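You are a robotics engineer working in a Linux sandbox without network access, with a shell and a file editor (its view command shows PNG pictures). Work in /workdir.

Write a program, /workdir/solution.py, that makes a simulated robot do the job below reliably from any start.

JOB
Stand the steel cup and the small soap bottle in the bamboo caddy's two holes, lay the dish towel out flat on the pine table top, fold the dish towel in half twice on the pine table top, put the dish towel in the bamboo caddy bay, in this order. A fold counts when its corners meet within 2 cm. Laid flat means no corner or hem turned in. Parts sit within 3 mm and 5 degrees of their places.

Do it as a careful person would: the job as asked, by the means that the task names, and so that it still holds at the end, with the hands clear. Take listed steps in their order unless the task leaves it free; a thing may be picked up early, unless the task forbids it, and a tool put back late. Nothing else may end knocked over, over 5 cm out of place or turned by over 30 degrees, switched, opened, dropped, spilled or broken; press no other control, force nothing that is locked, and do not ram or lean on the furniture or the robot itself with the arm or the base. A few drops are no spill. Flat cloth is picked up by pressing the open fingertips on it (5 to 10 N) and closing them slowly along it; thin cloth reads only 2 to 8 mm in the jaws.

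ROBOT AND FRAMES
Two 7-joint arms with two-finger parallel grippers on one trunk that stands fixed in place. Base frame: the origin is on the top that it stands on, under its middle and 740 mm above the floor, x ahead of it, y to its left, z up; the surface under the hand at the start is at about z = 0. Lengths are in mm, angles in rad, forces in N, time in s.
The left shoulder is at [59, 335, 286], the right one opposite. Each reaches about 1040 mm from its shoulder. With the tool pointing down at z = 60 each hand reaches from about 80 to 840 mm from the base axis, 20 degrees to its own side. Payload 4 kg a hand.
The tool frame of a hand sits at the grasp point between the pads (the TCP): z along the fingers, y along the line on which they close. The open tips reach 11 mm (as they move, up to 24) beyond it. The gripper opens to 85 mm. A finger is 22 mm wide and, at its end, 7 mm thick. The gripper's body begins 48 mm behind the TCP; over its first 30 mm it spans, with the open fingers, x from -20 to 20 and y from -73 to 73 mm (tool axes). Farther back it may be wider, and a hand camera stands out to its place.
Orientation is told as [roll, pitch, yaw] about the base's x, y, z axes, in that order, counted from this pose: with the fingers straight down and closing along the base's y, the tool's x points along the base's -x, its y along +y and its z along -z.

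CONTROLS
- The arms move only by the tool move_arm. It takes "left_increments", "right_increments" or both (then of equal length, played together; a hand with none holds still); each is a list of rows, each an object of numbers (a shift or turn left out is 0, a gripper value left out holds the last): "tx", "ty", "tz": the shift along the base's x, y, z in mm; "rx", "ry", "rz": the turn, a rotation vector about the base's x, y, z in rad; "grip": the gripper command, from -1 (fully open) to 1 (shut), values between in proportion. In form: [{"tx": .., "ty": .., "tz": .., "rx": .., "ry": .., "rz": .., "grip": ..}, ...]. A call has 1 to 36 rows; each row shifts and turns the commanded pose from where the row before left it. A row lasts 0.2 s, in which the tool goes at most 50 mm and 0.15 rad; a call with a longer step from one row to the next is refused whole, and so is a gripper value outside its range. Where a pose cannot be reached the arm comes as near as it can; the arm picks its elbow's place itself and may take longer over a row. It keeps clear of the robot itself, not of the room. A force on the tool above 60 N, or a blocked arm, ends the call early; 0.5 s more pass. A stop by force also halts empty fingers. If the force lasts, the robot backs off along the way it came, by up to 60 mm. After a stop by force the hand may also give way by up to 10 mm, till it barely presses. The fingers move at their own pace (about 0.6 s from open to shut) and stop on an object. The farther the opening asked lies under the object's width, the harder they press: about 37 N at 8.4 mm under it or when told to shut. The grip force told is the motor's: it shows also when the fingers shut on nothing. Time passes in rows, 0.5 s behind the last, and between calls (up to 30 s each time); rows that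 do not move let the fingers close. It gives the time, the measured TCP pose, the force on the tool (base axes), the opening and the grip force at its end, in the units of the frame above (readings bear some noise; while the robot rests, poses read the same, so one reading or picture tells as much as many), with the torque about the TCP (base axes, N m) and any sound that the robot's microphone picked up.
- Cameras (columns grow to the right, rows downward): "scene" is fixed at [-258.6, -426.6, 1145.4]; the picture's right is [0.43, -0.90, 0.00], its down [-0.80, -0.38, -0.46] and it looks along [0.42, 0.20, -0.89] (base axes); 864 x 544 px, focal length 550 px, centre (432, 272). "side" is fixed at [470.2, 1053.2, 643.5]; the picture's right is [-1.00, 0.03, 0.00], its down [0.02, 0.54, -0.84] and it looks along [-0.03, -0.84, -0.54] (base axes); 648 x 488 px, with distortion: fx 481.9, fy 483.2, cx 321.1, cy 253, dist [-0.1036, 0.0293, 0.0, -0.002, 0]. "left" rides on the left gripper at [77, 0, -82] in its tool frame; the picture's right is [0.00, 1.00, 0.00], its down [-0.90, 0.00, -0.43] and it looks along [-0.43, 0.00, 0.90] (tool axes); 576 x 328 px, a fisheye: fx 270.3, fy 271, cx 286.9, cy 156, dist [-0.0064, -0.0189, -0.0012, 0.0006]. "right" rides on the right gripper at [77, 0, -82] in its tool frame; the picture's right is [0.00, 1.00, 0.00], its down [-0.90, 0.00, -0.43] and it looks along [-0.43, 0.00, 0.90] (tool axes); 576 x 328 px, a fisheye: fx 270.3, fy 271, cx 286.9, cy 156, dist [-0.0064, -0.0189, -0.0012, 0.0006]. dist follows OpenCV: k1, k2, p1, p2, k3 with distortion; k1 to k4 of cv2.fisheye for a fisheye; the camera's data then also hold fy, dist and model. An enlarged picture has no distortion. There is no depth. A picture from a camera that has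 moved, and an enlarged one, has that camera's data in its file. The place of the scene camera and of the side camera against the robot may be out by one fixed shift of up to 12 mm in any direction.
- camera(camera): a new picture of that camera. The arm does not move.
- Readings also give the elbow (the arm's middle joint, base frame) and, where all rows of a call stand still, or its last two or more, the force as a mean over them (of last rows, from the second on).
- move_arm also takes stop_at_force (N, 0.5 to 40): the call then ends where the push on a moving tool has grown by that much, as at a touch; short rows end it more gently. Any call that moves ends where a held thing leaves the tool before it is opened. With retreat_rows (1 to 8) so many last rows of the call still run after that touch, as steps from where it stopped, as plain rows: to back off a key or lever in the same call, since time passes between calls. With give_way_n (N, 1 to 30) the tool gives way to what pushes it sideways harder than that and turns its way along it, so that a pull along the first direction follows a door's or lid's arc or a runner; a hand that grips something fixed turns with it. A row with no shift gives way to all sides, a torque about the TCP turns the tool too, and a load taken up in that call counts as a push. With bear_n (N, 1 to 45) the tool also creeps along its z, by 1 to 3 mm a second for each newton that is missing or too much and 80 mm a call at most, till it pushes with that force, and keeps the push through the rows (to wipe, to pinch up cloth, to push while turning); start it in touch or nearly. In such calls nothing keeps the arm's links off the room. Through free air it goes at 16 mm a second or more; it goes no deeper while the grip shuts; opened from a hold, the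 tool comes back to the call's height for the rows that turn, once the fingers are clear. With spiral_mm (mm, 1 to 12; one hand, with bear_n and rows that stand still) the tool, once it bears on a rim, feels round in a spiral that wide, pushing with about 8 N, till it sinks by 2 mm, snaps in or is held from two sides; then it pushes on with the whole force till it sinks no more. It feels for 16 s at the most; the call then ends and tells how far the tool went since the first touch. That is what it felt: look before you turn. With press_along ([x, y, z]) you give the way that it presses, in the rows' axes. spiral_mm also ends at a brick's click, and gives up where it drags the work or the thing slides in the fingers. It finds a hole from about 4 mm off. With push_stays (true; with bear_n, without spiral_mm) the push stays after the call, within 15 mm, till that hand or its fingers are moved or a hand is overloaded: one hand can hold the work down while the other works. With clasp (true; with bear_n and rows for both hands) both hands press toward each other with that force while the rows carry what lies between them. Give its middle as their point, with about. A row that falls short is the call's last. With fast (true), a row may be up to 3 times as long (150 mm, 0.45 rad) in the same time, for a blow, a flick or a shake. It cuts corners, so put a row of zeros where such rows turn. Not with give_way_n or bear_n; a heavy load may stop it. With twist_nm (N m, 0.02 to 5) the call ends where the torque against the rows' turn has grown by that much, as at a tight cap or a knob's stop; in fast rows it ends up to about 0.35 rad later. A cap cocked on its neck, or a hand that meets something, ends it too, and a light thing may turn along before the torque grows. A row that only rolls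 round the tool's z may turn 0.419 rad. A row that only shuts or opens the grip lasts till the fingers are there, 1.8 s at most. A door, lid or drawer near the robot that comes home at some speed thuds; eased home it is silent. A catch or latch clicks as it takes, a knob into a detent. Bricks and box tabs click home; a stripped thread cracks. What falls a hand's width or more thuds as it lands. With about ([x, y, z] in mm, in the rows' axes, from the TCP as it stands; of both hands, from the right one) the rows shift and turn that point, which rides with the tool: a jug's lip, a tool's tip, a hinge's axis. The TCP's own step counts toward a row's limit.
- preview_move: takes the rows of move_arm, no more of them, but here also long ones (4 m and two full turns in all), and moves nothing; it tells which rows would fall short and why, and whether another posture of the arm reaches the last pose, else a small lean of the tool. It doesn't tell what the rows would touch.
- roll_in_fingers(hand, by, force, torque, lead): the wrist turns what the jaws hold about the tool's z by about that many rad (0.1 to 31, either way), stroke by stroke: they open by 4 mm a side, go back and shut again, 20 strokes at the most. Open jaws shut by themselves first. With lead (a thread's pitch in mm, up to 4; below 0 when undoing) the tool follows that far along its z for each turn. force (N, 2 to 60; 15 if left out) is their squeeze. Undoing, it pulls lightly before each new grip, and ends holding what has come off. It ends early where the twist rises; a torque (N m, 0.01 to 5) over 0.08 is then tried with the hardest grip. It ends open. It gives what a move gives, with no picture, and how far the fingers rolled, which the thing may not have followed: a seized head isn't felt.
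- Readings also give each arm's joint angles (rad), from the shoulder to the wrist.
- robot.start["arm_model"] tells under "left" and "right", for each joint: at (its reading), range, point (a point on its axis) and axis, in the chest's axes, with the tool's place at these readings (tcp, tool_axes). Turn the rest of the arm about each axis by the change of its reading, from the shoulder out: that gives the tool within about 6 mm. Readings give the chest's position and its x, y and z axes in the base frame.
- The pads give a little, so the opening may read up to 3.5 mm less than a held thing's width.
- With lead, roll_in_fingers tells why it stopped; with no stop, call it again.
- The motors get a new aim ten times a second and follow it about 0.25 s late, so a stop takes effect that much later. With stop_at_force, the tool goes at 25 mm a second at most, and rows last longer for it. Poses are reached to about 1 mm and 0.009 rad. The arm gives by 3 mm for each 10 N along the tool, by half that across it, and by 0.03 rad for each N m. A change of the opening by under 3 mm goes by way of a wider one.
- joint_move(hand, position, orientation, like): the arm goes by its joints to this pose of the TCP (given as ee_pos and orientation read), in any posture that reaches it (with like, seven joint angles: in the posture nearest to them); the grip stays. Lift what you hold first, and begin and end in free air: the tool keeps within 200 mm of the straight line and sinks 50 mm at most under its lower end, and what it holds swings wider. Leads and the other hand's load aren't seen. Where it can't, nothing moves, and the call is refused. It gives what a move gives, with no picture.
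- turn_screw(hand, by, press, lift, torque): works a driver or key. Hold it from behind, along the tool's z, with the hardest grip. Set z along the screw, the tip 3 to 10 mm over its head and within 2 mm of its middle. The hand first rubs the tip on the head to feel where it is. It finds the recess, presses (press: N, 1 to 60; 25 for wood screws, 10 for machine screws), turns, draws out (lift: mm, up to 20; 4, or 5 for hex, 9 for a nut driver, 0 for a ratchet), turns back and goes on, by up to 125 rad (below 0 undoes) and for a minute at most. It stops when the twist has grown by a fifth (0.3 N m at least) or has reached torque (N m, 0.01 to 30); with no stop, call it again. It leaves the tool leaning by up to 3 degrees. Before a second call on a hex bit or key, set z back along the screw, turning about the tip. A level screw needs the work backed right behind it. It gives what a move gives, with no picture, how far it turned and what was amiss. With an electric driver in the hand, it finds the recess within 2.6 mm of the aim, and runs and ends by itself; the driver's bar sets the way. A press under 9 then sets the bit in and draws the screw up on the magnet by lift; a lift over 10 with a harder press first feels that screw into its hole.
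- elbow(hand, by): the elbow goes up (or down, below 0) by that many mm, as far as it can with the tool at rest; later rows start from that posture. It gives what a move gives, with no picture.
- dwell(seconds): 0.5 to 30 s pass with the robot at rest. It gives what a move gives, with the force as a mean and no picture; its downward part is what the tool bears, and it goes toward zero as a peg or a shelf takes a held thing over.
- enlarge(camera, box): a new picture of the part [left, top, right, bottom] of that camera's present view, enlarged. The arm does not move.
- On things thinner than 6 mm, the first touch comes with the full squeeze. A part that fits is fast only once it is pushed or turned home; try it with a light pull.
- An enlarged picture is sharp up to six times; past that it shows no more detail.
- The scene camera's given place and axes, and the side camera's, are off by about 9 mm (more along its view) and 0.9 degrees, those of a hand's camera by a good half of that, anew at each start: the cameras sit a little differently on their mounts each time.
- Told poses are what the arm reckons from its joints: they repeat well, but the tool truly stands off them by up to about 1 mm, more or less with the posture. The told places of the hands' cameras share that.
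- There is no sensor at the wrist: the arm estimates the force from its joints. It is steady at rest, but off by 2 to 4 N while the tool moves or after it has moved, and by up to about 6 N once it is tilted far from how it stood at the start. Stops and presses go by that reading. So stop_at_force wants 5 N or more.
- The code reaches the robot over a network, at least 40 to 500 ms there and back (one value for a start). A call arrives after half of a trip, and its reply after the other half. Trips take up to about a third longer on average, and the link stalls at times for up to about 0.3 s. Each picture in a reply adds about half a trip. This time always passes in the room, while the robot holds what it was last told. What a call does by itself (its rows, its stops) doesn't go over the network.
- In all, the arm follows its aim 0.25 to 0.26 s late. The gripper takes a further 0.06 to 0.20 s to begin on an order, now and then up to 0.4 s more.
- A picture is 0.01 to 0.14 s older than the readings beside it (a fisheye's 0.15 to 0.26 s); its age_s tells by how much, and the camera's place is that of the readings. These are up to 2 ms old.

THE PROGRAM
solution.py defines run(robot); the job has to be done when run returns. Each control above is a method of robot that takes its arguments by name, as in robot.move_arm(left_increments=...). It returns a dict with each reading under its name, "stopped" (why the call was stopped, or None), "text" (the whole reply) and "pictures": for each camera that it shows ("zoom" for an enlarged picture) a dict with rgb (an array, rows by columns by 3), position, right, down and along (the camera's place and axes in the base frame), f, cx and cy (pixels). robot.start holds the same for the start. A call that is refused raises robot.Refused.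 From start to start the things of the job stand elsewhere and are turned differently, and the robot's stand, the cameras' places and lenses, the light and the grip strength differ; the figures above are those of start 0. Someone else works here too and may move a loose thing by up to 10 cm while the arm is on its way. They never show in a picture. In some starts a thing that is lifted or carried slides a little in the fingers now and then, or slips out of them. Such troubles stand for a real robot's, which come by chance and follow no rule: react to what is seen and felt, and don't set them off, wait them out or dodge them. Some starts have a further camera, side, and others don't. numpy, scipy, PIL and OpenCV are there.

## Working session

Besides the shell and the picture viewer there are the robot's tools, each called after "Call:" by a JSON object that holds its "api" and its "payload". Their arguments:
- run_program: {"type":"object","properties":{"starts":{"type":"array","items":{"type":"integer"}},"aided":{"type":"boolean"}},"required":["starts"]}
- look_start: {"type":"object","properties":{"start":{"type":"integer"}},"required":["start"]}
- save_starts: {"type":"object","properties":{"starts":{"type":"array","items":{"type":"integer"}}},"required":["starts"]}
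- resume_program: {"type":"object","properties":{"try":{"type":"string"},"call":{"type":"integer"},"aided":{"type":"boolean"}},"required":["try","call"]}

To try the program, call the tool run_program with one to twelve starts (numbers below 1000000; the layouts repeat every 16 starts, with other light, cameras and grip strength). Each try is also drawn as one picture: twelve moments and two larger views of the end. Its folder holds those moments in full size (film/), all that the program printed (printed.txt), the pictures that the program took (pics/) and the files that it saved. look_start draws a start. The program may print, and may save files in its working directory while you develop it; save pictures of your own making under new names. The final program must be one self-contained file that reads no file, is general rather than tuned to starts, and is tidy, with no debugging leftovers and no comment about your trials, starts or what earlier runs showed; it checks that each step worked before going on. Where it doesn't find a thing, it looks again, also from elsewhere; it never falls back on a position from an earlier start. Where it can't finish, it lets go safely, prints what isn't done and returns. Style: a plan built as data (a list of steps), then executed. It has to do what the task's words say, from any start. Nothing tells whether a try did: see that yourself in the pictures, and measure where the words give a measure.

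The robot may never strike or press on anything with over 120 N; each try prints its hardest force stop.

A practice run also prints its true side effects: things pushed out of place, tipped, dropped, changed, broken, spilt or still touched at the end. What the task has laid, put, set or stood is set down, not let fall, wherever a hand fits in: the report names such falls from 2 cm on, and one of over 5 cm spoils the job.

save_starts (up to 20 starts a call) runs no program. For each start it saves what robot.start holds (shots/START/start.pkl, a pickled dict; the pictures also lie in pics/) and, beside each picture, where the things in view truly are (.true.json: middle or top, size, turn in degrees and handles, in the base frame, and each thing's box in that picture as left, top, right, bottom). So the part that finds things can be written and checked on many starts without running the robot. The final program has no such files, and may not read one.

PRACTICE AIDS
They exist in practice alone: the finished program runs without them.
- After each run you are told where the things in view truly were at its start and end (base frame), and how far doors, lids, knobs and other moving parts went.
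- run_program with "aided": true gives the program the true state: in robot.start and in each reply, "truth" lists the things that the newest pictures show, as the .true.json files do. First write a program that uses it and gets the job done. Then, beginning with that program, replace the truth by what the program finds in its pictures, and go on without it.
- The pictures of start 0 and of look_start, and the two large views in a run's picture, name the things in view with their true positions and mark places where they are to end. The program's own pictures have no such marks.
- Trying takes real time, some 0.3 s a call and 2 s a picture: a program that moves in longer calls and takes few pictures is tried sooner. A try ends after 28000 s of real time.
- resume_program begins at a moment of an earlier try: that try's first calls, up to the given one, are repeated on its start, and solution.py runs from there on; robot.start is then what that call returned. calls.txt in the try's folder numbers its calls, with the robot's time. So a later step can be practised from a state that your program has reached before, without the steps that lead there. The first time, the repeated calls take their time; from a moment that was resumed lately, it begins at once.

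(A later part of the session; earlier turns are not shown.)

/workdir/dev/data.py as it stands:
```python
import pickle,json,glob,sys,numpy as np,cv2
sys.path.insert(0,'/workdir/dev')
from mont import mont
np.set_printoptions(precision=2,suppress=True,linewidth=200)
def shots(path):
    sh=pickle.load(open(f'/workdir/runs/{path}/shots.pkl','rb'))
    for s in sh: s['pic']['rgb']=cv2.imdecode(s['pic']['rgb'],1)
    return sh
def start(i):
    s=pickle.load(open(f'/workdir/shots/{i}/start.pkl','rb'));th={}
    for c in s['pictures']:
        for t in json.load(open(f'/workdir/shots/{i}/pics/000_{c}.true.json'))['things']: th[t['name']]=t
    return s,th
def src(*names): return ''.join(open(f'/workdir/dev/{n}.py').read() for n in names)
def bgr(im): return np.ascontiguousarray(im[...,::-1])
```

```bash
cd /workdir && cat dev/p8_fold.py dev/devlib.py dev/dv.py dev/e29.py dev/e30.py
```

```text
# ---------------------------------------------------------------- folding the towel

END_BITE = Bite(50, 58, 3, 1)


def fills(cloth, length, width, slack):
    """Whether the towel's outline is a rectangle of about this size."""
    sides = cloth.box()[1:3]
    return np.abs(np.subtract(sides, (length, width))).max() < slack and cloth.area > 0.85 * length * width


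def is_strip(cloth):
    return fills(cloth, TOWEL_LENGTH + 8, TOWEL_WIDTH / 2 + 8, 28)


def is_packet(cloth):
    return fills(cloth, TOWEL_LENGTH / 2 + 8, TOWEL_WIDTH / 2 + 8, 24)


def square_to(a, b, side):
    """The direction square to the line between two corners that points to this side."""
    normal = across(unit(b.p - a.p))
    return normal * np.sign(normal @ side)


def folding(pinch, goal, outward, z, end_lean):
    """Poses that carry a pinched edge over and lay it on an edge that faces `outward`."""
    way, half = unit(goal - pinch.edge), dist(goal, pinch.edge) / 2
    end, top = goal - pinch.bite.depth * outward, 0.88 * (half - pinch.bite.depth)
    marks = ((pinch.middle() + 8 * way, 22, 0), (goal - half * way, top, 0.5), (end - 45 * way, z + 50, 0.9),
             (end - 14 * way, z + 20, 1), (end, z, 1))
    return [tips_at(xy, height, tipped(pinch.turned(share * outward + (1 - share) * pinch.inward), way, share * end_lean))
            for xy, height, share in marks]


class Folder:
    """Folds the far hem onto the near one, and then the right end onto the left one."""

    def __init__(self, hands):
        self.hands, self.body = hands, hands.body

    def shift_at(self, hand, goal, expected):
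        """How far the goal of a fold has slid now that the cloth has been drawn at."""
        hands = self.hands
        seen = hands.cloth.shift_to(Cloth([hands.eyes.picture(hand)], self.body.room), goal, 90, 34)
        watch("mid", hand, seen, expected.round())  # dev
        return expected if seen is None or not seen.any() else seen

    def once(self):
        hands, body = self.hands, self.body
        near, far = hands.survey().sides()
        inward, outward = square_to(*far, -AHEAD), square_to(*near, -AHEAD)
        goals = {hand: corner.p + CORNER_INSET * corner.long - V["short1"] * outward for hand, corner in zip(HANDS, near)}
        sweeps = {hand: hem_sweep(hand, outward, V["z1"], 1) for hand in HANDS}

        def ways(hand, corner):
            for pinch, lean in product(pinches(hand, corner.p + CORNER_INSET * corner.long, inward), (0.0, 0.2)):
                path = folding(pinch, goals[hand], outward, 10, lean)
                yield pinch, [*path, *sweeps[hand].poses(goals[hand] - pinch.bite.depth * outward, path[-1].R, lean)], lean

        hands.park("left")
        plans, shifts = {}, {}
        for hand, corner in zip(HANDS, far):
            plans[hand] = hands.plan(hand, ways(hand, corner))
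            if not plans[hand]:
                raise Trouble("the far hem is out of reach")
            shifts[hand] = hands.set_on(*plans[hand]) - HEM_BITE.gap / 2.4 * inward
        hands.close(*(plan[0] for plan in plans.values()))

        def paths():
            return {hand: folding(pinch, goals[hand] + shifts[hand], outward, 10, lean) for hand, (pinch, _, lean) in plans.items()}

        body.move({hand: path[:3] for hand, path in paths().items()}, stride=18, rest=2)
        shifts = {hand: self.shift_at(hand, goals[hand], shifts[hand]) for hand in HANDS}
        body.move({hand: path[3:] for hand, path in paths().items()}, stride=14, rest=1)
        watch("land1", "left")  # dev
        hands.release(HANDS, sweeps)
        hands.spot = hands.home + [TOWEL_WIDTH / 4, 0]

    def twice(self):
        hands, body, hand = self.hands, self.body, "left"
        cloth = hands.survey()
        left, right = zip(*cloth.sides())
        inward, outward = square_to(*right, cloth.middle() - right[0].p), square_to(*left, left[0].p - cloth.middle())
        edge, goal = (cloth.edge_at(fold.p + V["inset2"] * unit(hems.p - fold.p) - 20 * out, out)
                      for (hems, fold), out in ((right, -inward), (left, outward)))
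        hands.park(other_hand(hand), 130)
        plan = hands.plan(hand, ((pinch, folding(pinch, goal, outward, 14, lean), lean)
                                 for lean, pinch in product(V["lean2"], pinches(hand, edge, inward, V["bite2"]))))
        if not plan:
            raise Trouble("the towel's end is out of reach")
        pinch, _, lean = plan
        shift = hands.set_on(*plan)
        hands.close(pinch)
        path = folding(pinch, goal + shift, outward, 14, lean)
        body.move({hand: path[:3]}, stride=16, rest=2)
        goal = goal + self.shift_at(hand, goal, shift)
        body.move({hand: folding(pinch, goal, outward, 14, lean)[3:]}, stride=14, rest=1)
        watch("land2", hand)  # dev
        hands.release([hand], {hand: Sweep((V["bite2"].depth + 18) * outward, (TOWEL_WIDTH / 2 - V["inset2"] - 10) * across(outward), V["z2"], 5)})
        hands.spot = goal - TOWEL_LENGTH / 4 * outward


# ---------------------------------------------------------------- putting the towel in the bay

SCOOP_SLOPE, SCOOP_GAP, ANCHOR_INSET = 0.6, 40.0, 90.0
INTO_BAY = ((200, 55, SCOOP_SLOPE), (60, 58, 0.8), (-20, 45, 1.05), (-80, 28, 1.25))


def sloping(xy, z, heading, inward, slope, gap=0.0):
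    """The pose that has the fingers sloping down in a direction, and the lower one's tip over a point."""
    R = tipped(grip_frame(heading), inward, np.pi / 2 - slope)
    return tips_at(xy + gap / 2 * np.sin(slope) * inward, z, R, gap)


class Stower:
    """Takes the folded towel by its last fold and draws it over the caddy's rim, so that its layers trail together."""

    def __init__(self, hands):
        self.hands, self.body, self.site = hands, hands.body, hands.site

    def scooping(self, fold, inward, heading):
        return [sloping(fold + depth * inward, z, heading, inward, SCOOP_SLOPE, SCOOP_GAP)
                for depth, z in ((-25, 70), (-15, 0), (V["scoop"], 0))]

    def drawing(self, inward, heading, aside):
        """Poses that take the held fold into the bay, and the open fingers out of it."""
        caddy = self.site.caddy
        back = across(toward(caddy.yaw))
        heading += wrap(bearing(back) - bearing(inward))
        poses = [sloping(caddy.place(BAY_MIDDLE + [aside, v]), z, heading, back, slope) for v, z, slope in INTO_BAY]
        out = poses[-1].shifted(-45 * poses[-1].R[:, 2], 20)
        return [*poses, out, out.shifted(30 * UP, FULL_GAP)]

    def anchor(self, hand, place, inward):
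        """Holds the towel down with the shut fingers."""
        def ways():
            for tilt, heading in product((0.3, 0.15, 0.45), (0.0, 0.6, -0.6, np.pi)):
                R = tipped(grip_frame(heading), -inward, tilt)
                yield [tips_at(place, 90, R), tips_at(place, 0, R)], ()

        plan = self.body.choose(hand, ways(), 10)
        if not plan:
            raise Trouble("the towel is out of reach")
        self.body.reach(hand, plan[0])
        self.hands.touch(hand, plan[0][1])

    def scoop(self, hand, fold, inward, heading):
        """Slides the lower finger under the fold and closes the upper one on it."""
        body = self.body
        _, down, under = self.scooping(fold, inward, heading)
        self.hands.touch(hand, down)
        lift = (body.pose(hand).p[2] + 0.8 - down.p[2]) * UP
        body.move({hand: [down.shifted(lift), under.shifted(lift)]}, stride=3, rest=1)
        watch("under", hand)  # dev
        body.move({hand: [sloping(fold + V["scoop"] * inward, 3, heading, inward, SCOOP_SLOPE, gap).shifted(lift, gap)
                          for gap in np.linspace(SCOOP_GAP, 0, 7)[1:]]}, rest=3)
        note("scooped", body.gap(hand))  # dev
        self.hands.check_holds([hand])

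    def stow(self):
        hands, body, hand = self.hands, self.body, "right"
        hands.park("left")
        self.site.inspect_caddy()
        cloth = hands.survey()
        middle, _, _, outward = cloth.box()
        fold, inward = cloth.edge_at(middle, outward), -outward
        body.target = "caddy"
        hands.park(hand)
        self.anchor("left", fold + ANCHOR_INSET * inward, inward)
        headings = sorted(wrap(bearing(inward) + np.array([-0.5, 0.5]) * np.pi), key=abs)
        plan = body.choose(hand, ((self.scooping(fold, inward, heading)[:1],
                                   self.scooping(fold, inward, heading)[1:] + self.drawing(inward, heading, aside), heading, aside)
                                  for heading, aside in product(headings, (0, 20, 36, -20))), 8)
        if not plan:
            raise Trouble("the towel's fold is out of reach")
        body.reach(hand, *plan[:2])
        self.scoop(hand, fold, inward, plan[2])
        hands.rise(["left"])
        path = self.drawing(inward, *plan[2:])
        body.move({hand: [body.pose(hand).shifted(at(15 * outward, 20)), *path[:2]]}, stride=12)
        watch("rim", hand)  # dev
        body.move({hand: path[2:-2]}, stride=9, rest=1)
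        watch("in", hand)  # dev
        body.play({hand: [{"grip": grip_for(gap)} for gap in (10, 16, 20)]})
        body.move({hand: path[-2:]}, stride=10)
        body.target, hands.spot = None, self.site.caddy.place(BAY_MIDDLE)
import pickle, time
SQ=[124,0,452,328]
class Dev:
    """wraps robot: keeps truth and logs"""
    def __init__(s,robot):
        s.r=robot; s.start=robot.start; s.Refused=robot.Refused; s.th={}; s.shots=[]; s.log=[]; s.tag=''; s.t=0; s.last=robot.start
        s.note(robot.start)
    def note(s,res):
        for t in res.get('truth') or []: s.th[t['name']]=t
    def __getattr__(s,name):
        f=getattr(s.r,name)
        def g(**kw):
            res=f(**kw); s.note(res)
            if 'time_s' in res: s.t=res['time_s']; s.last=res
            s.log.append(dict(name=name,kw=kw,tag=s.tag,state={a:b for a,b in res.items() if a not in('pictures','arm_model')}))
            if name in('camera','enlarge'):
                for k,p in res['pictures'].items():
                    q=dict(p); q['rgb']=cv2.imencode('.png',np.ascontiguousarray(p['rgb']))[1]
                    s.shots.append(dict(tag=s.tag,cam=kw['camera'],kind=name,pic=q,truth=res.get('truth'),t=s.t,
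                        state={a:b for a,b in s.last.items() if a not in('pictures','text','truth','arm_model')}))
            return res
        return g
    def save(s):
        pickle.dump(s.shots,open('shots.pkl','wb')); pickle.dump(s.log,open('log.pkl','wb'))
def say(b,tag,hands=HANDS):
    r=b.state
    print(tag,'t',r['time_s'],(r['stopped'] or '')[:60],*[f"| {h[0]} {r[h+'_ee_pos']} F{r[h+'_wrist_force']} g{r[h+'_finger_gap']} q{np.round(r[h+'_joint angles'],1).tolist()}" for h in hands],flush=True)

def note(*a):
    with open('notes.txt','a') as f: print(*a,file=f)
V=dict(short1=2,inset2=76,lean2=(-.3,0.),bite2=END_BITE,scoop=22,z0=2.5,c0=True,z1=8,z2=12); G={}
def own(): return np.array(G['d'].th['dish towel']['own_corners'])
def pairs():
    c=own(); pair=lambda i,j:round(dist(c[i],c[j])); return f'P {pair(0,1)} {pair(2,3)} ALL {max(pair(i,j) for i,j in combinations(range(4),2))}'
def ALL(): c=own(); return max(dist(c[i],c[j]) for i,j in combinations(range(4),2))
def watch(tag,*a):
    d=G['d']; extra=''
    if a and isinstance(a[0],Cloth): cl=a[0]; extra=f'A{cl.share:.2f} box{np.round(cl.box()[1:3])}'+(f' flaw{flaw(cl):.1f}' if cl.share>.8 else ''); tag='== '+tag
    elif tag=='mid': extra=str(a)
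    elif a: G['eyes'].picture(a[0])
    if d.shots: d.shots[-1]['tag']=tag.strip('= ')
    w=d.th.get('dish towel')
    note(tag,f'#{len(d.shots)-1} @{len(d.log)}',int(d.t),*(('|'.join(' '.join(map(str,p)) for p in own().astype(int)),'o',w['lies_open'],'top',int(w['top_z']),pairs()) if w else ()),extra)
def begin(robot):
    d=G['d']=Dev(robot)
    if 'rgb' not in d.start.get('pictures',{}).get('left',{}): d.start=dict(d.start,pictures={'left':{'rgb':np.zeros((328,576,3))}})
    b=Body(d); G['eyes']=eyes=Eyes(b); b.random=np.random.default_rng(int(abs(robot.start['left_ee_pos'][0])*10+robot.start['pictures']['left']['rgb'].sum()%1000) if 'pictures' in robot.start and 'left' in robot.start['pictures'] else 0)
    G['ch']=lambda *a:a[b.random.integers(len(a))]
    return d,b,Site(b,eyes)
def fake(site):
    d=G['d']; b=site.body
    if 'pine table top' not in d.th or 'dish towel' not in d.th: d.camera(camera='scene')
    T=np.array(d.th['pine table top']['top']); b.room=Room(T[0]+390,T[1]-612); site.empty=[]; site.note_caddy(Caddy(T[:2]+[60,-320],0.))
    for hand,chain in b.chains.items(): b.room.put(hand+' pillar',chain.points[1],chain.points[1,2]+55,rounding=50)
def nudge(t,P,by,h='left'):
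    b=t.body; S=Stower(t); t.park(other_hand(h)); S.anchor(h,P,np.array([0,1.])); f=b.force(h)[2]
    b.move({h:[b.pose(h).shifted(at(by,0))]},stride=3,rest=1); t.rise([h]); note('nudge',by,f)
def run(robot):
    d,b,site=begin(robot); t=ClothHands(site); S,F,W,P=Spreader(t),Folder(t),Stower(t),Porter(site); ch=G['ch']
    def attempt(f,n,*a):
        for k in range(n):
            try: f(*a); return True
            except Trouble as e:
                note('TROUBLE',f.__name__,e)
                if f.__name__ in('spread','once','twice','stow','nudge'): t.let_go()
    try:
        attempt(site.survey,2)
        for v in (CUP,BOTTLE): attempt(P.stand,3,v)
        t0=d.t; note('vessels',d.t,[v.name for v in site.empty]); _s=t.survey
        def survey(*a):
            if d.t>t0+520: raise TimeoutError
            return _s(*a)
        t.survey=survey
        while True:
            V.update(short1=ch(2,5),inset2=ch(78,90),lean2=ch((-.6,-.3,0.),(-.3,0.)),bite2=ch(Bite(46,54,3,1),Bite(52,60,3,1),Bite(49,57,2,.5)),scoop=ch(22,30)); note(V)
            if not attempt(S.spread,1): break
            if not attempt(F.once,1): continue
            watch('fold1',t.survey()); c=own()
            if max(dist(c[0],c[1]),dist(c[2],c[3]))>32: continue
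            if not attempt(F.twice,1): continue
            cl=t.survey(); watch('fold2',cl)
            if not is_packet(cl): continue
            m,_,_,out=cl.box(); attempt(nudge,1,t,m-40*out-[30,0],np.array(ch([0,10.],[0,10.],[8.,0],[-8.,0]))); watch('nudged',t.survey())
            if d.t<t0+200: continue
            if attempt(W.stow,1): watch('stow',t.survey()); print('ALL',round(ALL())); break
    except (Trouble,TimeoutError) as e: print('TROUBLE',repr(e)); note('END',e)
    finally: d.save()
def run(robot):
    d,b,site=begin(robot); fake(site); t=ClothHands(site); S,F,W=Spreader(t),Folder(t),Stower(t); ch=G['ch']
    def attempt(f,n,*a):
        for k in range(n):
            try: f(*a); return True
            except Trouble as e: note('TROUBLE',f.__name__,e); t.let_go()
    try:
        G['eyes'].first_views(); _s=t.survey; cap=[340]
        def survey(*a):
            if d.t>cap[0]: raise TimeoutError
            return _s(*a)
        t.survey=survey
        V.update(z0=ch(2.5,6),c0=True,z1=ch(6,9,13),z2=ch(11,16),lean2=ch((-.3,0.),(0.,-.3)),bite2=ch(Bite(52,60,3,1),Bite(47,55,3,1)),scoop=ch(18,23)); note(V)
        if attempt(S.spread,1):
            cap[0]=9999
            if attempt(F.once,2):
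                watch('fold1',t.survey())
                if attempt(F.twice,2):
                    watch('fold2',t.survey())
                    if d.t<370 and attempt(W.stow,1): watch('stow',t.survey())
    except (Trouble,TimeoutError) as e: print('TROUBLE',repr(e)); note('END',e)
    finally: d.save()
```

```bash
cd /workdir && cat tmp/fs.py; python3 tmp/fs.py 038 2>/dev/null | grep -v -E "land2|fold2|nudg|under|scoop|rim|^in|stow" | cut -c1-170 | head -130
```

```text
import sys,re,glob,numpy as np
# fs.py run [starts]: compact fold log, corners relative to the bottom ones
for d in sorted(glob.glob(f'/workdir/runs/{sys.argv[1]}_start*')):
    s=d.split('start')[1]
    if len(sys.argv)>2 and s not in sys.argv[2:]: continue
    L=open(d+'/notes.txt').read().replace('np.float64','').splitlines(); print('---',s); stage=0; sp=[]; flat=None
    for l in L:
        m=re.match(r'(== )?(\w+) #(\d+) @(\d+) (\d+) ((?:-?\d+ -?\d+ -?\d+\|?){4}) o ([\d.]+) top (\d+) P (\d+) (\d+) ALL (\d+) ?(.*)',l)
        if not m:
            if l[0]=='{': print(re.sub(r'Bite\(depth=(\d+).*?\)',r'B\1',l).replace("'",''))
            elif l.startswith(('TROUB','END')): (sp.append if not stage else print)(l[:70])
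            elif l.startswith('pull'): sp.append('pull')
            elif l.startswith('lay'): sp.append('L'+str(l.count("'")//2))
            elif l.startswith(('scooped','X')): print('  ',l)
            continue
        tag=m[2]; c=np.array([p.split() for p in m[6].split('|')],int)
        if tag=='spread':
            if stage: stage=0; sp=[]
            f=re.search(r'flaw([\d.]+)',l); sp.append(f"#{m[3]}:{m[7]}"+(f" f{f[1]} z{c[:,2].tolist()}".replace(', ',',') if f else '')); flat=c; continue
        if tag=='mid' and not stage:
            stage=1; print(' '.join(sp)); sp=[]; o=np.argsort(flat[:,0]); nr,fr=o[:2],o[2:]; nl,nr_=nr[np.argsort(-flat[nr,1])]; fl,fr_=fr[np.argsort(-flat[fr,1])]; prev=flat
        if not stage or (tag=='mid' and stage==1): continue
        F=lambda a,b:f"({c[a,0]-c[b,0]:3d},{c[a,1]-c[b,1]:3d},z{c[a,2]:2d})"
        if stage==1: print(f"  {tag:7s}#{m[3]} L c{nl} mv({c[nl,0]-prev[nl,0]:3d},{c[nl,1]-prev[nl,1]:3d},z{c[nl,2]:2d}) top{F(fl,nl)} | R mv({c[nr_,0]-prev[nr_,0]:3d},{c[nr_,1]-prev[nr_,1]:3d},z{c[nr_,2]:2d}) top{F(fr_,nr_)} P {m[9]} {m[10]}",m[12][6:])
        else: print(f"  {tag:7s}#{m[3]} L1 mv({c[nl,0]-prev[nl,0]:3d},{c[nl,1]-prev[nl,1]:4d},z{c[nl,2]:2d}) L2{F(fl,nl)} L3{F(fr_,nl)} L4{F(nr_,nl)} top {m[8]} ALL {m[11]}",m[12][6:] if m[1] else '')
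        prev=c
        if tag=='fold1': stage=2
    if sp: print(' '.join(sp))
--- 144
TROUBLE stand the soap bottle is not in its hole TROUBLE stand the soap bottle is not in its hole #20:0.24 pull #23:0.7 L0 #28:0.99 f2.0 z[1,1,5,1] L2 #31:1.0 f1.2 z[2,17
  land1  #42 L c1 mv( 19,  4,z18) top( 28,  3,z11) | R mv( 19, -3,z 4) top( 52,  7,z12) P 29 53 
  fold1  #43 L c1 mv(-35,  0,z10) top(-11, -3,z15) | R mv(  4, -2,z 1) top(  7,  6,z21) P 12 22 box[430. 157.]
  grip2  #45 L1 mv(  2,  -2,z10) L2( -9, -2,z16) L3( 31,-352,z61) L4( 32,-383,z22) top 61 ALL 385 
  mid    #46 L1 mv(  1,   0,z11) L2( -9, -2,z16) L3( 22,-64,z86) L4( 11,-111,z71) top 88 ALL 127 
  in     #54 L1 mv(  2,-161,z46) L2( -6, -6,z46) L3(-10,  5,z22) L4(-16, -9,z22) top 47 ALL 30 
--- 145
#16:0.24 pull #18:0.4 L0 #21:0.75 L2 #24:0.99 f0.8 z[1,10,6,1]
  land1  #29 L c1 mv( 18,  0,z10) top( 31,  6,z10) | R mv( 15, -1,z 6) top( 47,  7,z10) P 32 48 
  fold1  #30 L c1 mv(-25, -4,z 3) top(-11,  2,z14) | R mv( -7,  3,z 1) top( -7,  1,z13) P 16 14 box[435. 153.]
  grip2  #32 L1 mv(  2,  -2,z 3) L2(-13,  2,z12) L3( 41,-373,z31) L4( 32,-361,z22) top 52 ALL 379 
  mid    #33 L1 mv(  0,   0,z 3) L2(-12,  2,z12) L3( 12,-103,z86) L4(  9,-99,z74) top 103 ALL 133 
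  in     #41 L1 mv( 11,-140,z43) L2(-26, 11,z21) L3(-21, 10,z22) L4(-15, -8,z13) top 57 ALL 36 
--- 146
#11:0.2 pull #13:0.79 L0 #17:1.0 f0.7 z[1,1,4,5]
  land1  #22 L c0 mv( 14,  3,z 1) top( 39, -7,z12) | R mv( 14,  0,z 2) top( 44, -3,z11) P 41 45 
  fold1  #23 L c0 mv( -3, -1,z 1) top(  3, -4,z14) | R mv(  0, -2,z 1) top( -1,  1,z 3) P 14 2 box[419. 146.]
  grip2  #25 L1 mv(  0,  -3,z 1) L2(  4, -3,z14) L3(  9,-370,z48) L4( 30,-393,z24) top 48 ALL 395 
  mid    #26 L1 mv(  0,   0,z 1) L2(  4, -3,z14) L3(  6,-101,z79) L4( 15,-118,z73) top 81 ALL 139 
#29:0.25 pull #31:0.28 pull #33:0.4 L0 #36:0.44 L1 #39:0.51 L0 #42:0.64 L2 #45:0.54 L1 END 
--- 147
#11:0.23 pull #14:0.78 L0 #19:0.89 f5.7 z[10,1,6,44] L2 #22:0.99 f1.0 z[1,16,2,15]
  land1  #27 L c1 mv( 19, -4,z16) top( 26, 12,z11) | R mv( 25, -6,z 1) top(  9, 24,z38) P 29 45 
  fold1  #28 L c1 mv(-21,  1,z 1) top(-21, -5,z16) | R mv(-12,  5,z 1) top(-20, 23,z26) P 26 39 box[425. 164.]
#28:0.52 L0 #31:0.8 f6.6 z[1,1,1,34] L2 #34:0.87 f4.4 z[1,10,11,1] L2 #37:0.92 f4.3 z[10,1,1,23] L2 #40:0.99 f1.6 z[1,11,13,1] L2 END 
--- 148
TROUBLE stand stopped in row 3 (right hand): the held thing left the t #14:0.24 pull #16:0.7 L0 #20:0.81 f7.1 z[7,1,4,1] L2 #24:1.0 f0.4 z[1,9,1,15]
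  land1  #29 L c1 mv( 18,  8,z10) top( 22,-11,z16) | R mv(  9,  5,z 1) top( 34, 16,z33) P 25 49 
  fold1  #30 L c1 mv( -4, -1,z 2) top(-19,-15,z 1) | R mv(  0,  0,z 1) top(  2,  1,z 3) P 24 3 box[428. 160.]
  grip2  #32 L1 mv(  3, -12,z 2) L2(-18,-12,z 1) L3( 72,-356,z69) L4( 71,-378,z33) top 69 ALL 386 
  mid    #33 L1 mv(  0,   1,z 2) L2(-18,-13,z 1) L3( 23,-62,z103) L4( 26,-103,z78) top 103 ALL 131 
  in     #41 L1 mv(-13,-167,z53) L2(-14,  1,z49) L3( -4, -6,z53) L4(-12,-14,z37) top 53 ALL 24 
--- 151
#11:0.22 pull #13:0.63 L0 #16:0.9 f3.1 z[3,1,3,13] L2 #19:0.86 f5.3 z[1,3,27,11] L2 #22:0.93 f2.8 z[1,1,10,14] L2 TROUBLE the arms have no room to lift the towel #25:0.91
--- 153
#11:0.22 pull #13:0.38 L0 #16:0.53 L0 #19:0.54 L0 #22:0.55 L2 #25:0.99 f1.0 z[1,16,1,1]
  land1  #30 L c1 mv( 26,  5,z17) top( -1, -4,z20) | R mv(  9,  5,z 1) top( 35, 12,z 3) P 5 37 
  fold1  #31 L c1 mv( -9, -1,z10) top(-16, -3,z 3) | R mv(  1,  0,z 1) top( 13, 13,z20) P 18 26 box[424. 159.]
  grip2  #33 L1 mv( -1, -12,z10) L2(-15, -3,z 3) L3( 43,-330,z61) L4( 20,-375,z28) top 64 ALL 376 
  mid    #34 L1 mv(  1,   0,z10) L2(-15, -3,z 3) L3( 25,-51,z94) L4(  5,-91,z75) top 103 ALL 115 
  in     #42 L1 mv(-11,-160,z44) L2( -9,  0,z47) L3( 10, -4,z48) L4(-52,-25,z 8) top 64 ALL 77 
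--- 155
#11:0.29 pull #13:0.66 L0 #18:0.84 f5.9 z[3,1,7,24] L2 #21:1.0 f0.8 z[2,19,2,12]
  land1  #26 L c1 mv( 10,  0,z19) top( 33,  5,z10) | R mv( 11, -2,z 2) top( 48,  7,z16) P 35 50 
  fold1  #27 L c1 mv(-17, -1,z12) top( -2,  0,z16) | R mv(-11, -2,z 1) top( -1,  4,z 4) P 4 5 box[423. 146.]
  grip2  #29 L1 mv(  1,  -5,z12) L2( -2,  0,z15) L3( 16,-363,z27) L4(  9,-367,z25) top 53 ALL 367 
  mid    #30 L1 mv(  0,   0,z12) L2( -2,  0,z15) L3( 14,-103,z73) L4(  5,-103,z72) top 96 ALL 121 
  in     #38 L1 mv(  1,-141,z33) L2( -9,  7,z18) L3(  3,  6,z24) L4(  0,  0,z18) top 48 ALL 19 
--- 156
#10:0.21 pull TROUBLE the towel has moved #12:0.21 pull #14:0.51 L0 #19:0.89 f9.6 z[16,1,11,4] L2 #23:0.99 f0.7 z[13,9,1,8] TROUBLE once the towel has moved #27:0.99 f0.6
  land1  #34 L c1 mv( 22,  6,z 6) top(  6,-23,z28) | R mv( 18, -1,z 1) top( 44,  5,z15) P 32 46 
  fold1  #35 L c1 mv(  1,  0,z 3) top(-26, -6,z 1) | R mv(-28,  1,z 1) top(-17, -1,z 7) P 27 18 box[435. 156.]
  grip2  #37 L1 mv(  1, -13,z 2) L2(-26, -5,z 1) L3(-22,-367,z33) L4( -6,-364,z22) top 58 ALL 369 
  mid    #38 L1 mv(  0,   1,z 1) L2(-27, -3,z 1) L3(-20,-81,z76) L4( -5,-83,z65) top 102 ALL 112 
  in     #46 L1 mv( 11,-147,z42) L2(-39,  3,z33) L3(-34,-12,z50) L4(-32,-11,z25) top 50 ALL 40 
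--- 157
#11:0.25 pull #13:0.56 L0 #17:0.73 L1 #20:0.73 L2 #23:0.99 f1.8 z[2,1,7,1] L2 #26:1.0 f0.7 z[1,19,3,11]
  land1  #31 L c1 mv( 23,  1,z19) top( 20,  4,z 9) | R mv( 15,  1,z 4) top( 39, 11,z23) P 23 45 
  fold1  #32 L c1 mv(-20,  4,z 1) top(-37, -2,z 8) | R mv(-14,  1,z 1) top(-28,  4,z 8) P 38 29 box[428. 164.]
#32:0.56 L0 #35:0.82 f5.6 z[1,2,1,1] L2 END 
--- 158
#12:0.2 pull TROUBLE the towel has moved #14:0.2 pull #16:0.46 L0 #19:0.59 L2 #22:0.98 f1.2 z[5,16,1,2] L2 #26:1.0 f1.0 z[1,1,2,7] L2 #30:0.98 f0.8 z[2,16,16,1]
  land1  #35 L c1 mv( 23,  5,z16) top( 27,  1,z11) | R mv( 17, -2,z17) top( 46, -1,z13) P 27 46 
  fold1  #36 L c1 mv(-35, -2,z 6) top(-19, -7,z 9) | R mv( -9, -3,z 5) top(  2,  1,z17) P 20 12 box[424. 157.]
  grip2  #38 L1 mv(  3, -12,z 9) L2(-19, -6,z10) L3( 42,-357,z57) L4( 22,-357,z36) top 57 ALL 363 
  mid    #39 L1 mv(  1,   0,z 9) L2(-20, -6,z10) L3( 26,-65,z101) L4(  6,-76,z81) top 101 ALL 118 
  in     #47 L1 mv(  0,-134,z22) L2( -4,  0,z28) L3( 60,  0,z29) L4( 18,-46,z33) top 53 ALL 64 
--- 159
#12:0.21 pull TROUBLE the towel has moved #14:0.21 pull #16:0.53 L0 #20:0.97 f2.1 z[1,1,6,3] TROUBLE the towel has moved #23:0.97 f2.1 z[1,1,6,4] TROUBLE the towel has mo
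```

```bash
cd /workdir && for i in $(seq 1 28); do echo "e$i: $(wc -l < dev/e$i.py) $(grep -o -E "def \w+|# .*" dev/e$i.py | tr '\n' ' ' | cut -c1-150)"; done; ls runs | sed 's/_start.*//' | uniq -c | tr '\n' ' '; cat tmp/raw.py tmp/ov.py
```

```text
e1: 22 def run 
e2: 26 def run def rec def go 
e3: 20 def run def look 
e4: 48 def run def W def show def look def snap # hold frames: inward diagonal points to +x and to the middle def both 
e5: 36 def run def lay def later_r def later_l def both 
e6: 21 def run 
e7: 12 def run 
e8: 18 def run 
e9: 88 def truth_flat def rel def fold1 def ps def paths def fold2 def ps def path def stow def ps def run 
e10: 33 def quick_open def run 
e11: 39 def run def tv def pic def hold 
e12: 15 def run def tv 
e13: 18 def true_corner def run def sn def flick def watch 
e14: 13 def run 
e15: 10 def run def mv 
e16: 19 def run def up # both fingertips down, spread 
e17: 16 def run def sh 
e18: 12 def run def up 
e19: 31 def run def spread def pic def ps 
e20: 13 def run def up 
e21: 31 def __init__ def make_watch def watch def setup def run 
e22: 6 def run 
e23: 6 def run 
e24: 45 def __init__ def make_watch def pairs def watch def setup def variants def run 
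e25: 146 def __init__ def setup def pairs def look def peek def truly_flat def iron def ps def spread def lower_hem def fold_s def folding def fold_c def ps de
e26: 8 def run 
e27: 29 def fold2_l def ps def run def free def P 
e28: 21 def soft_close def keep def fold2_t def ps def run 
      1 002       4 003      12 004       6 005       6 006       8 007       8 008       2 009      10 010      12 011      12 012      12 013       1 014       1 015       1 016       1 017       1 018       1 019       1 020       1 021       1 022       1 023      12 024       1 025       1 026       1 027      12 028      12 029       1 030       1 031       1 032       1 033       1 034       1 035       1 036       1 037      12 038      12 039 import sys; sys.path.insert(0,'/workdir/dev')
from data import *
# raw.py cols size run[:tags] ...
cols,size=map(int,sys.argv[1:3]); ims=[]
for a in sys.argv[3:]:
    r,_,tags=a.partition(':'); r=r.replace('.','_start')
    for k,s in enumerate(shots(r)):
        if tags and s['tag'] not in tags.split(',') and str(k) not in tags.split(','): continue
        im=bgr(s['pic']['rgb']); im=cv2.resize(im,(size,int(size*im.shape[0]/im.shape[1])),interpolation=cv2.INTER_AREA); cv2.putText(im,f"{r.replace('_start','.')} {k} {s['tag']}",(4,16),0,.5,(255,255,0),1); ims.append(im)
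mont(ims,'/workdir/tmp/a.png',cols,size); print(len(ims))
exec(open('/workdir/tmp/views.py').read())
# ov.py cols size half run[:tags] : rectified survey pictures round the true centre, with true corners
cols,size,half=map(int,sys.argv[1:4]); ims=[]
for a in sys.argv[4:]:
    r,_,tags=a.partition(':'); r=r.replace('.','_start'); sh=shots(r); vs={int(n.split()[1]):(v,w) for n,v,w in towel_views([r])}
    last=None
    for k,s in enumerate(sh):
        t=s['tag']; ok=(t in tags.split(',') or str(k) in tags.split(',') or t.replace('spread','s') in tags.split(',')) if tags else t[:4] in('spre','fold','stow')
        if not ok or k not in vs: continue
        v,w=vs[k]; c=np.array(w['own_corners']); mid=(np.minimum(c[:,:2].min(0),w['centre'][:2])+np.maximum(c[:,:2].max(0),w['centre'][:2]))/2 if w['lies_open']>.4 else np.array(w['centre'][:2]); G=Grid(mid-half,mid+half,2*half/size)
        acc=np.zeros(G.xy.shape[:2]+(3,),np.float32); wt=np.zeros(G.xy.shape[:2]+(1,),np.float32)
        for j in range(k,k-3,-1):
            if j not in vs or np.abs(np.array(vs[j][1]['own_corners'])-c).max()>2 or vs[j][0].position[2]<250: break
            u=vs[j][0]; f=(u.read(u.free(),G.level(2))[...,None]>.99)*(wt==0); acc+=f*u.read(u.rgb,G.level(2)); wt+=f
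        if not wt.any(): acc=v.read(v.rgb,G.level(2))
        im=np.clip(bgr(acc[::-1,::-1])*1.2,0,255).astype(np.uint8)[:size,:size].copy()
        P=lambda p:tuple((size-1-(np.asarray(p)[:2]-G.low)/G.step)[::-1].round().astype(int).tolist())
        for i,p in enumerate(c): cv2.circle(im,P(p),2,(255,0,0),-1); cv2.putText(im,str(i),P(p[:2]+[4,-4]),0,.5,(255,0,0),1)
        cv2.putText(im,f"{r.replace('_start','.')} {k} {t} {w['lies_open']}",(4,14),0,.45,(255,255,0),1); ims.append(im)
mont(ims,'/workdir/tmp/a.png',cols,size); print(len(ims))
```

```bash
cd /workdir && python3 tmp/fs.py 039 2>/dev/null | grep -v -E "^\{|under|scoop|rim" | cut -c1-150 | sed -n 1,75p
```

```text
--- 160
#3:0.24 pull #5:0.76 L0 #10:0.94 f2.1 z[1,1,5,2] L2 #15:1.0 f0.5 z[1,18,2,5]
  land1  #20 L c1 mv( 33,-30,z17) top( 30,  5,z23) | R mv( 24,-25,z 1) top( 69, 19,z25) P 31 75 
  opened #21 L c1 mv( -2,  0,z15) top( 13,  5,z13) | R mv( -1, -1,z 2) top( 58, 36,z51) P 14 84 
  swept  #22 L c1 mv(  1,  1,z14) top( 14,  4,z13) | R mv(-12,  0,z 1) top( -8, 23,z 1) P 15 24 
  fold1  #23 L c1 mv(  0,-11,z14) top( 14,  4,z13) | R mv( -6,-11,z 1) top( -3, 20,z12) P 15 23 box[427. 151.]
  mid    #25 L1 mv(  0,  -2,z14) L2( 14,  4,z13) L3( 18,-128,z80) L4( 38,-125,z74) top 99 ALL 148 
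  land2  #26 L1 mv( -2,   4,z13) L2( 14,  4,z13) L3( 14,-88,z35) L4( 38,-88,z27) top 51 ALL 97 
  opened #27 L1 mv(  1,   0,z14) L2( 13,  4,z13) L3(  1,-94,z29) L4( 14,-99,z22) top 55 ALL 103 
  swept  #28 L1 mv( -7,  10,z11) L2( 16,  6,z 8) L3( 23, 34,z28) L4( 26,  9,z43) top 56 ALL 44 
  fold2  #29 L1 mv(-46, -12,z 7) L2( 15, 11,z 2) L3(  6, 40,z 4) L4(  0, 25,z32) top 65 ALL 41 box[221. 155.]
  in     #34 L1 mv(  8,-135,z36) L2( 13,  1,z39) L3( 22, 37,z47) L4(-17, -1,z59) top 59 ALL 56 
  stow   #35 L1 mv(  4, -11,z33) L2( 12,  0,z37) L3( 23, 36,z48) L4(-17, -2,z59) top 59 ALL 56 box[244. 167.]
--- 161
#3:0.24 pull #5:0.5 TROUBLE the towel is not in the fingers #8:0.53 L0 #11:0.67 L2 #16:1.0 f1.9 z[1,10,7,1] L2 #21:1.0 f0.5 z[7,1,1,18]
  land1  #26 L c0 mv( 26,  6,z 7) top( 57,-20,z11) | R mv( 19,  2,z18) top( 49,  5,z10) P 61 50 
  opened #27 L c0 mv( -1, -1,z 8) top( 53, -1,z 7) | R mv(  1,  0,z18) top( 44, -1,z19) P 53 44 
  swept  #28 L c0 mv(-11, -2,z 2) top( 36,-18,z24) | R mv(-23,  0,z15) top( 13,  5,z22) P 46 16 
  fold1  #29 L c0 mv( -2,-18,z 3) top(  3, -8,z19) | R mv( -3,-24,z10) top(  1,  0,z11) P 18 1 box[419. 148.]
  mid    #31 L1 mv(  1,  -3,z 5) L2(  3, -8,z19) L3(  4,-93,z85) L4( 16,-97,z87) top 87 ALL 128 
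  land2  #32 L1 mv(  0,   1,z 3) L2(  1, -8,z17) L3(  7,-53,z38) L4( 23,-58,z42) top 42 ALL 74 
  opened #33 L1 mv(  0,   0,z 1) L2( -3, -8,z 9) L3(  7, -5,z16) L4( 10,-14,z12) top 27 ALL 20 
  swept  #34 L1 mv( -1,   0,z 1) L2( -3, -7,z 4) L3(  7, -2,z 5) L4(  5, -7,z 6) top 27 ALL 11 
  fold2  #35 L1 mv(  0,  -1,z 1) L2( -3, -6,z 3) L3(  1, -1,z 6) L4(-12,-11,z 1) top 25 ALL 17 box[214. 158.]
--- 162
#3:0.2 pull #5:0.63 L0 #9:0.91 f5.1 z[1,1,5,2] L2 #14:1.0 f0.8 z[5,16,4,23]
  land1  #19 L c1 mv( 23,  1,z16) top( 37,-22,z42) | R mv( 19, 17,z 3) top( 29,  2,z13) P 50 31 
  opened #20 L c1 mv(  0,  0,z16) top( 15,-10,z35) | R mv(  4,-11,z 4) top( 46,  4,z26) P 26 51 
  swept  #21 L c1 mv( -3,  0,z11) top(  1, -7,z 7) | R mv(-12, -2,z 1) top( 10,  3,z 3) P 8 11 
  fold1  #22 L c1 mv( -3,-14,z 9) top(  1, -7,z 6) | R mv( -3,-18,z 1) top(  8, -1,z 3) P 8 8 box[424. 148.]
  mid    #24 L1 mv(  0,  -5,z 9) L2(  1, -7,z 6) L3(  8,-108,z93) L4( -5,-116,z68) top 102 ALL 137 
  land2  #25 L1 mv(  0,   1,z 9) L2(  2, -6,z 7) L3(  7,-69,z43) L4(-10,-62,z20) top 51 ALL 77 
  opened #26 L1 mv(  0,   0,z 9) L2(  2, -6,z 7) L3( 12, -1,z29) L4( -8,-27,z21) top 47 ALL 34 
  swept  #27 L1 mv( -1,   0,z 7) L2(  2, -6,z 5) L3( 12, 14,z12) L4( -8, -6,z 6) top 29 ALL 29 
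  fold2  #28 L1 mv( -1,   1,z 6) L2(  3, -7,z 4) L3( 12, 12,z13) L4( -8, -7,z 4) top 30 ALL 29 box[222. 153.]
  in     #33 L1 mv( 11,-139,z30) L2(  3, -1,z31) L3(  6, -4,z44) L4(-26,-10,z 9) top 51 ALL 48 
  stow   #34 L1 mv(  5,  -9,z28) L2(  3, -1,z30) L3(  6, -5,z42) L4(-27, -9,z 9) top 42 ALL 47 box[204. 178.]
--- 163
#3:0.23 pull #6:0.87 f5.1 z[1,1,1,4] L0 #11:0.97 f3.4 z[1,1,9,10] L2 #16:1.0 f0.7 z[2,13,2,10]
  land1  #21 L c1 mv( 30,-11,z14) top( 35,-11,z22) | R mv( -6, -5,z 2) top( 83, 14,z24) P 38 87 
  opened #22 L c1 mv( -1,  1,z13) top( 37,-13,z12) | R mv( -1,  0,z 2) top(102,  6,z18) P 39 103 
  swept  #23 L c1 mv( -4,  1,z 4) top(-16,-16,z22) | R mv(-18,  8,z 3) top( 58,  3,z20) P 29 61 
  fold1  #24 L c1 mv(  0,  0,z 5) top(  9,-15,z20) | R mv( -1, -5,z 2) top( 77,-10,z 4) P 23 78 box[430. 140.]
  mid    #26 L1 mv(  0,  -4,z 5) L2(  7,-15,z21) L3( 43,-108,z78) L4(-32,-101,z70) top 85 ALL 137 
  land2  #27 L1 mv(  1,   1,z 4) L2(  9,-15,z19) L3( 47,-66,z28) L4(-28,-61,z21) top 42 ALL 85 
  opened #28 L1 mv(  0,   0,z 3) L2( 11,-14,z15) L3( 57,-39,z23) L4(-26,-48,z30) top 34 ALL 84 
  swept  #29 L1 mv(  0,   0,z 3) L2( 15,-14,z 3) L3( 55,-25,z11) L4(-23,-25,z 6) top 33 ALL 78 
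  fold2  #30 L1 mv(  0,   0,z 3) L2( 15,-14,z 3) L3( 55,-25,z11) L4(-23,-25,z 6) top 33 ALL 78 box[217. 140.]
  in     #35 L1 mv(  7,-165,z47) L2( 20,  1,z39) L3( 59, -4,z19) L4(-23,-32,z 9) top 53 ALL 87 
  stow   #36 L1 mv(  4,  -8,z46) L2( 20,  1,z38) L3( 59, -4,z18) L4(-23,-30,z 8) top 52 ALL 87 box[211. 155.]
--- 164
#3:0.24 pull #5:0.75 L0 #9:0.94 f2.3 z[3,1,2,2] L2 #15:0.96 f1.4 z[1,12,1,10] L2 #21:1.0 f2.7 z[1,1,1,1] L2 END 
--- 166
#3:0.23 pull #5:0.54 L0 #8:0.76 L2 #14:0.96 f1.0 z[2,17,1,1]
  land1  #19 L c1 mv( 24,  4,z17) top( 40,-10,z26) | R mv(  2,-21,z 1) top( 66,  0,z12) P 42 67 
  opened #20 L c1 mv(  0,  0,z17) top( 10, -5,z 5) | R mv(  0,  1,z 1) top( 32,  2,z28) P 16 42 
  swept  #21 L c1 mv( -1,  0,z17) top( 11, -1,z 6) | R mv( -1, -1,z 1) top( 18,  0,z11) P 16 21 
  fold1  #22 L c1 mv( -3,  1,z13) top( 14, -2,z 6) | R mv(  0,  0,z 1) top( 17,  0,z 9) P 16 19 box[433. 153.]
  mid    #24 L1 mv(  1,  -5,z14) L2( 14, -3,z 6) L3( 15,-105,z78) L4( -2,-104,z67) top 99 ALL 125 
  land2  #25 L1 mv(  0,   0,z13) L2( 15,  1,z 6) L3( 16,-68,z27) L4( -1,-69,z18) top 52 ALL 73 
  opened #26 L1 mv(  0,   0,z13) L2( 16,  1,z10) L3( 14,-10,z20) L4( -4,-23,z21) top 38 ALL 33 
  swept  #27 L1 mv( -1,   1,z10) L2( 17,  1,z 6) L3( 13, -2,z 6) L4( -3, -8,z 9) top 38 ALL 22 
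  fold2  #28 L1 mv(  1,  -1,z13) L2( 16,  2,z 8) L3( 12, -1,z 8) L4( -9,-10,z11) top 36 ALL 28 box[211. 154.]
  in     #33 L1 mv(  5,-157,z44) L2( 18,  0,z45) L3( 13,  1,z40) L4(-11,  5,z31) top 45 ALL 33 
  stow   #34 L1 mv(  5, -10,z43) L2( 18, -1,z44) L3( 13,  0,z39) L4(-10,  5,z30) top 44 ALL 32 box[215. 170.]
--- 167
#3:0.22 pull #6:0.61 TROUBLE the towel is not in the fingers #9:0.62 L0 #14:0.93 f3.4 z[1,1,3,1] L2 #19:0.95 f2.5 z[1,17,1,15] L2 END 
--- 168
#3:0.26 pull #5:0.73 L0 #9:0.94 f2.5 z[2,1,6,1] L2 #14:1.0 f0.5 z[6,7,2,13]
  land1  #19 L c1 mv( 20,  0,z 7) top( 27, -8,z20) | R mv(  7,  2,z 2) top( 47, -5,z27) P 31 53 
  opened #20 L c1 mv(  0,  0,z 7) top( 24, -5,z 3) | R mv(  0,  0,z 2) top( 32, -2,z 3) P 25 32 
  swept  #21 L c1 mv(  0,  0,z 7) top( 24, -5,z 3) | R mv(  0,  0,z 2) top( 32, -2,z 3) P 25 32 
  fold1  #22 L c1 mv(  0,  0,z 7) top( 23, -5,z 3) | R mv(  0,  0,z 2) top( 32, -2,z 3) P 24 32 box[436. 167.]
  mid    #24 L1 mv(  0,  -4,z 7) L2( 24, -5,z 3) L3( 23,-115,z80) L4( -5,-129,z73) top 95 ALL 145 
  land2  #25 L1 mv(  0,   0,z 7) L2( 24, -5,z 3) L3( 19,-73,z29) L4(-12,-83,z25) top 48 ALL 89 
```

```bash
cd /workdir && sed -n 1,146p dev/e25.py | grep -n -A32 "def fold_s" | cut -c1-220 | head -60; for i in 025 026 027 030 031 032 033 034 035 036 037; do d=$(ls -d runs/${i}_*); echo $d; head -c 400 $d/notes.txt 2>/dev/null | head -3 | cut -c1-150; done
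```

```text
53:def fold_s(x,t,S):
54-    held=S.hang(t.cloth.sides()[1],S.doubling)
55-    if not held: raise Trouble('no S plan')
56-    S.land(held,S.doubling,1,4); x.b.play({h:[{'tx':0.}]*2 for h in HANDS})
57-    for h in HANDS: peek(x,t,h,'mid1'+h[0])
58-    slid=lower_hem(x)[:,0].mean()-(t.home[0]+V['foldx']+TOWEL_WIDTH/2)+2; note('slid',round(slid))
59-    S.land(held,S.doubling,5,2,slid=slid); peek(x,t,'left','land1'); t.release(HANDS); t.spot=t.home+[V['foldx']+73,0]
60-def folding(pinch,goal,z,end_lean):
61-    way,half=unit(goal-pinch.edge),dist(goal,pinch.edge)/2
62-    end,top=goal-pinch.bite.depth*way,0.88*(half-pinch.bite.depth)
63-    marks=((pinch.middle()+8*way,22,0),(goal-half*way,top,.5),(end-45*way,z+50,.9),(end-14*way,z+20,1),(end,z,1))
64-    return [tips_at(xy,height,tipped(pinch.turned(way),way,share*end_lean)) for xy,height,share in marks]
65-def fold_c(x,t):
66-    b=x.b; near,far=t.cloth.sides(); plans={}; goals={}; t.park('left'); ins=V['inset1']
67-    for h,n,f in zip(HANDS,near,far):
68-        goals[h]=g=n.p+ins*n.long
69-        def ps():
70-            for p,lean in product(pinches(h,f.p+ins*f.long,f.short),(0.,.2)):
71-                path=folding(p,g,10,lean); yield p,[*path,*sweeping(g-42*f.short,4.5,path[-1].R,f.short,lean)],lean
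72-        plans[h]=t.plan(h,ps())
73-        if not plans[h]: raise Trouble('no C plan')
74-    for h in HANDS: t.set_on(*plans[h])
75-    t.close(*(p[0] for p in plans.values())); before=(lambda c:c[np.argsort(c[:,0])[:2]])(x.own())[:,0].mean()
76-    b.move({h:folding(plans[h][0],goals[h],10,plans[h][2])[:3] for h in HANDS},stride=18,rest=2)
77-    for h in HANDS: peek(x,t,h,'mid1'+h[0])
78-    slid=lower_hem(x)[:,0].mean()-before; note('slid',round(slid))
79-    b.move({h:folding(plans[h][0],goals[h]+[slid+4,0],10,plans[h][2])[3:] for h in HANDS},stride=14,rest=1); peek(x,t,'left','land1')
80-    t.release(HANDS,HANDS,-AHEAD,4.5); t.spot=t.home+[80,0]
81-def strip(x,t):
82-    cl=t.cloth; middle,_,width,along=cl.box(); v=across(along); v=v*np.sign(v@(x.own()[:,:2].mean(0)-middle)); return cl,middle,width,along,v
83-def fold2_c(x,t):
84-    b=x.b; cl,middle,width,along,v=strip(x,t); bite=Bite(*V['bite2']); z=8
85-    edge,goal=(cl.edge_at(middle+(width/2-V['inset2'])*v,w) for w in (-along,along))
runs/025_start101
s 0 333 207 1|619 202 1|624 -208 2|337 -205 1 o 0.99 top 14 s 286 410 287 412
gaps [2.4, 4.3] [2.4, 1.9]
m1p 135 349 209 1|601 195 1|582 -220 2|345 -204 1 o 0.86 top 26 s 252 415 238 413
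runs/026_start0
{'end': 'open', 'depth': 44} 706.5860750675201
s 0 457 -179 12|464 -185 10|455 -185 9|450 -187 1 o 0.27 top 22 s 9 9 10 15
== s call 3 176 457 -179 12|464 -185 10|455 -185 9|450 -187 1 o 0.27 top 22 s 9 9 10 15
runs/027_start0
{'end': 'open', 'depth': 44} 2.763887405395508
s 0 457 -179 12|464 -185 10|455 -185 9|450 -187 1 o 0.27 top 22 s 9 9 10 15
== s call 3 176 457 -179 12|464 -185 10|455 -185 9|450 -187 1 o 0.27 top 22 s 9 9 10 15
runs/030_start131
am 228 564 -173 27|566 -176 14|541 -177 15|554 -174 5 o 0.26 top 38 s 13 25 17 24
au 233 537 -114 115|557 -134 69|548 -116 67|551 -114 57 o 0.19 top 115 s 54 20 11 60
ar 239 568 -132 15|571 -127 11|555 -160 14|554 -154 1 o 0.24 top 38 s 7 37 14 30
runs/031_start131
a0 235 567 -173 16|574 -171 15|551 -181 12|560 -175 1 o 0.27 top 26 s 7 25 15 17
a1 239 567 -174 15|574 -171 14|551 -181 12|560 -175 1 o 0.26 top 33 s 8 25 15 16
a2 242 567 -174 16|574 -171 15|550 -181 12|560 -175 1 o 0.27 top 26 s 8 26 16 17
runs/032_start131
push 226 567 -197 13|575 -195 12|550 -205 11|561 -198 1 o 0.25 top 35 s 8 27 16 13
runs/033_start131
am 227 568 -167 27|574 -170 19|549 -180 6|560 -174 1 o 0.26 top 30 s 10 30 13 28
au 233 565 -145 75|567 -153 68|537 -157 43|566 -169 10 o 0.24 top 80 s 11 39 46 69
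ar 239 574 -159 13|581 -165 17|557 -169 14|565 -164 6 o 0.26 top 27 s 10 25 12 12
runs/034_start131
== fold1 call 2 189 551 235 2|542 224 6|546 -184 18|558 -176 12 o 0.5 top 22 s 15 408 16 411
   box [433. 151.] PAIRS 15 16 ALL 419
take left [ 490. -187.] 0.0 0 [0. 2.]
runs/035_start131
grip 204 550 234 2|542 222 4|518 -182 9|539 -176 1 o 0.48 top 42 s 15 405 23 410
runs/036_start131
grip 204 549 232 1|542 220 4|521 -160 45|536 -154 43 o 0.46 top 50 s 14 383 16 388
mid2 209 549 232 1|542 220 4|541 136 96|543 139 91 o 0.26 top 96 s 14 125 6 130
land2 211 549 232 1|543 221 4|532 168 52|537 171 48 o 0.26 top 52 s 13 72 7 78
runs/037_start131
grip 205 550 231 2|542 220 5|530 -139 27|538 -136 21 o 0.43 top 56 s 14 360 10 368
mid2 210 550 231 2|542 220 5|541 105 84|552 108 70 o 0.26 top 96 s 14 140 18 141
land2 212 550 231 1|542 220 4|541 147 36|544 141 30 o 0.26 top 48 s 14 80 9 95
```

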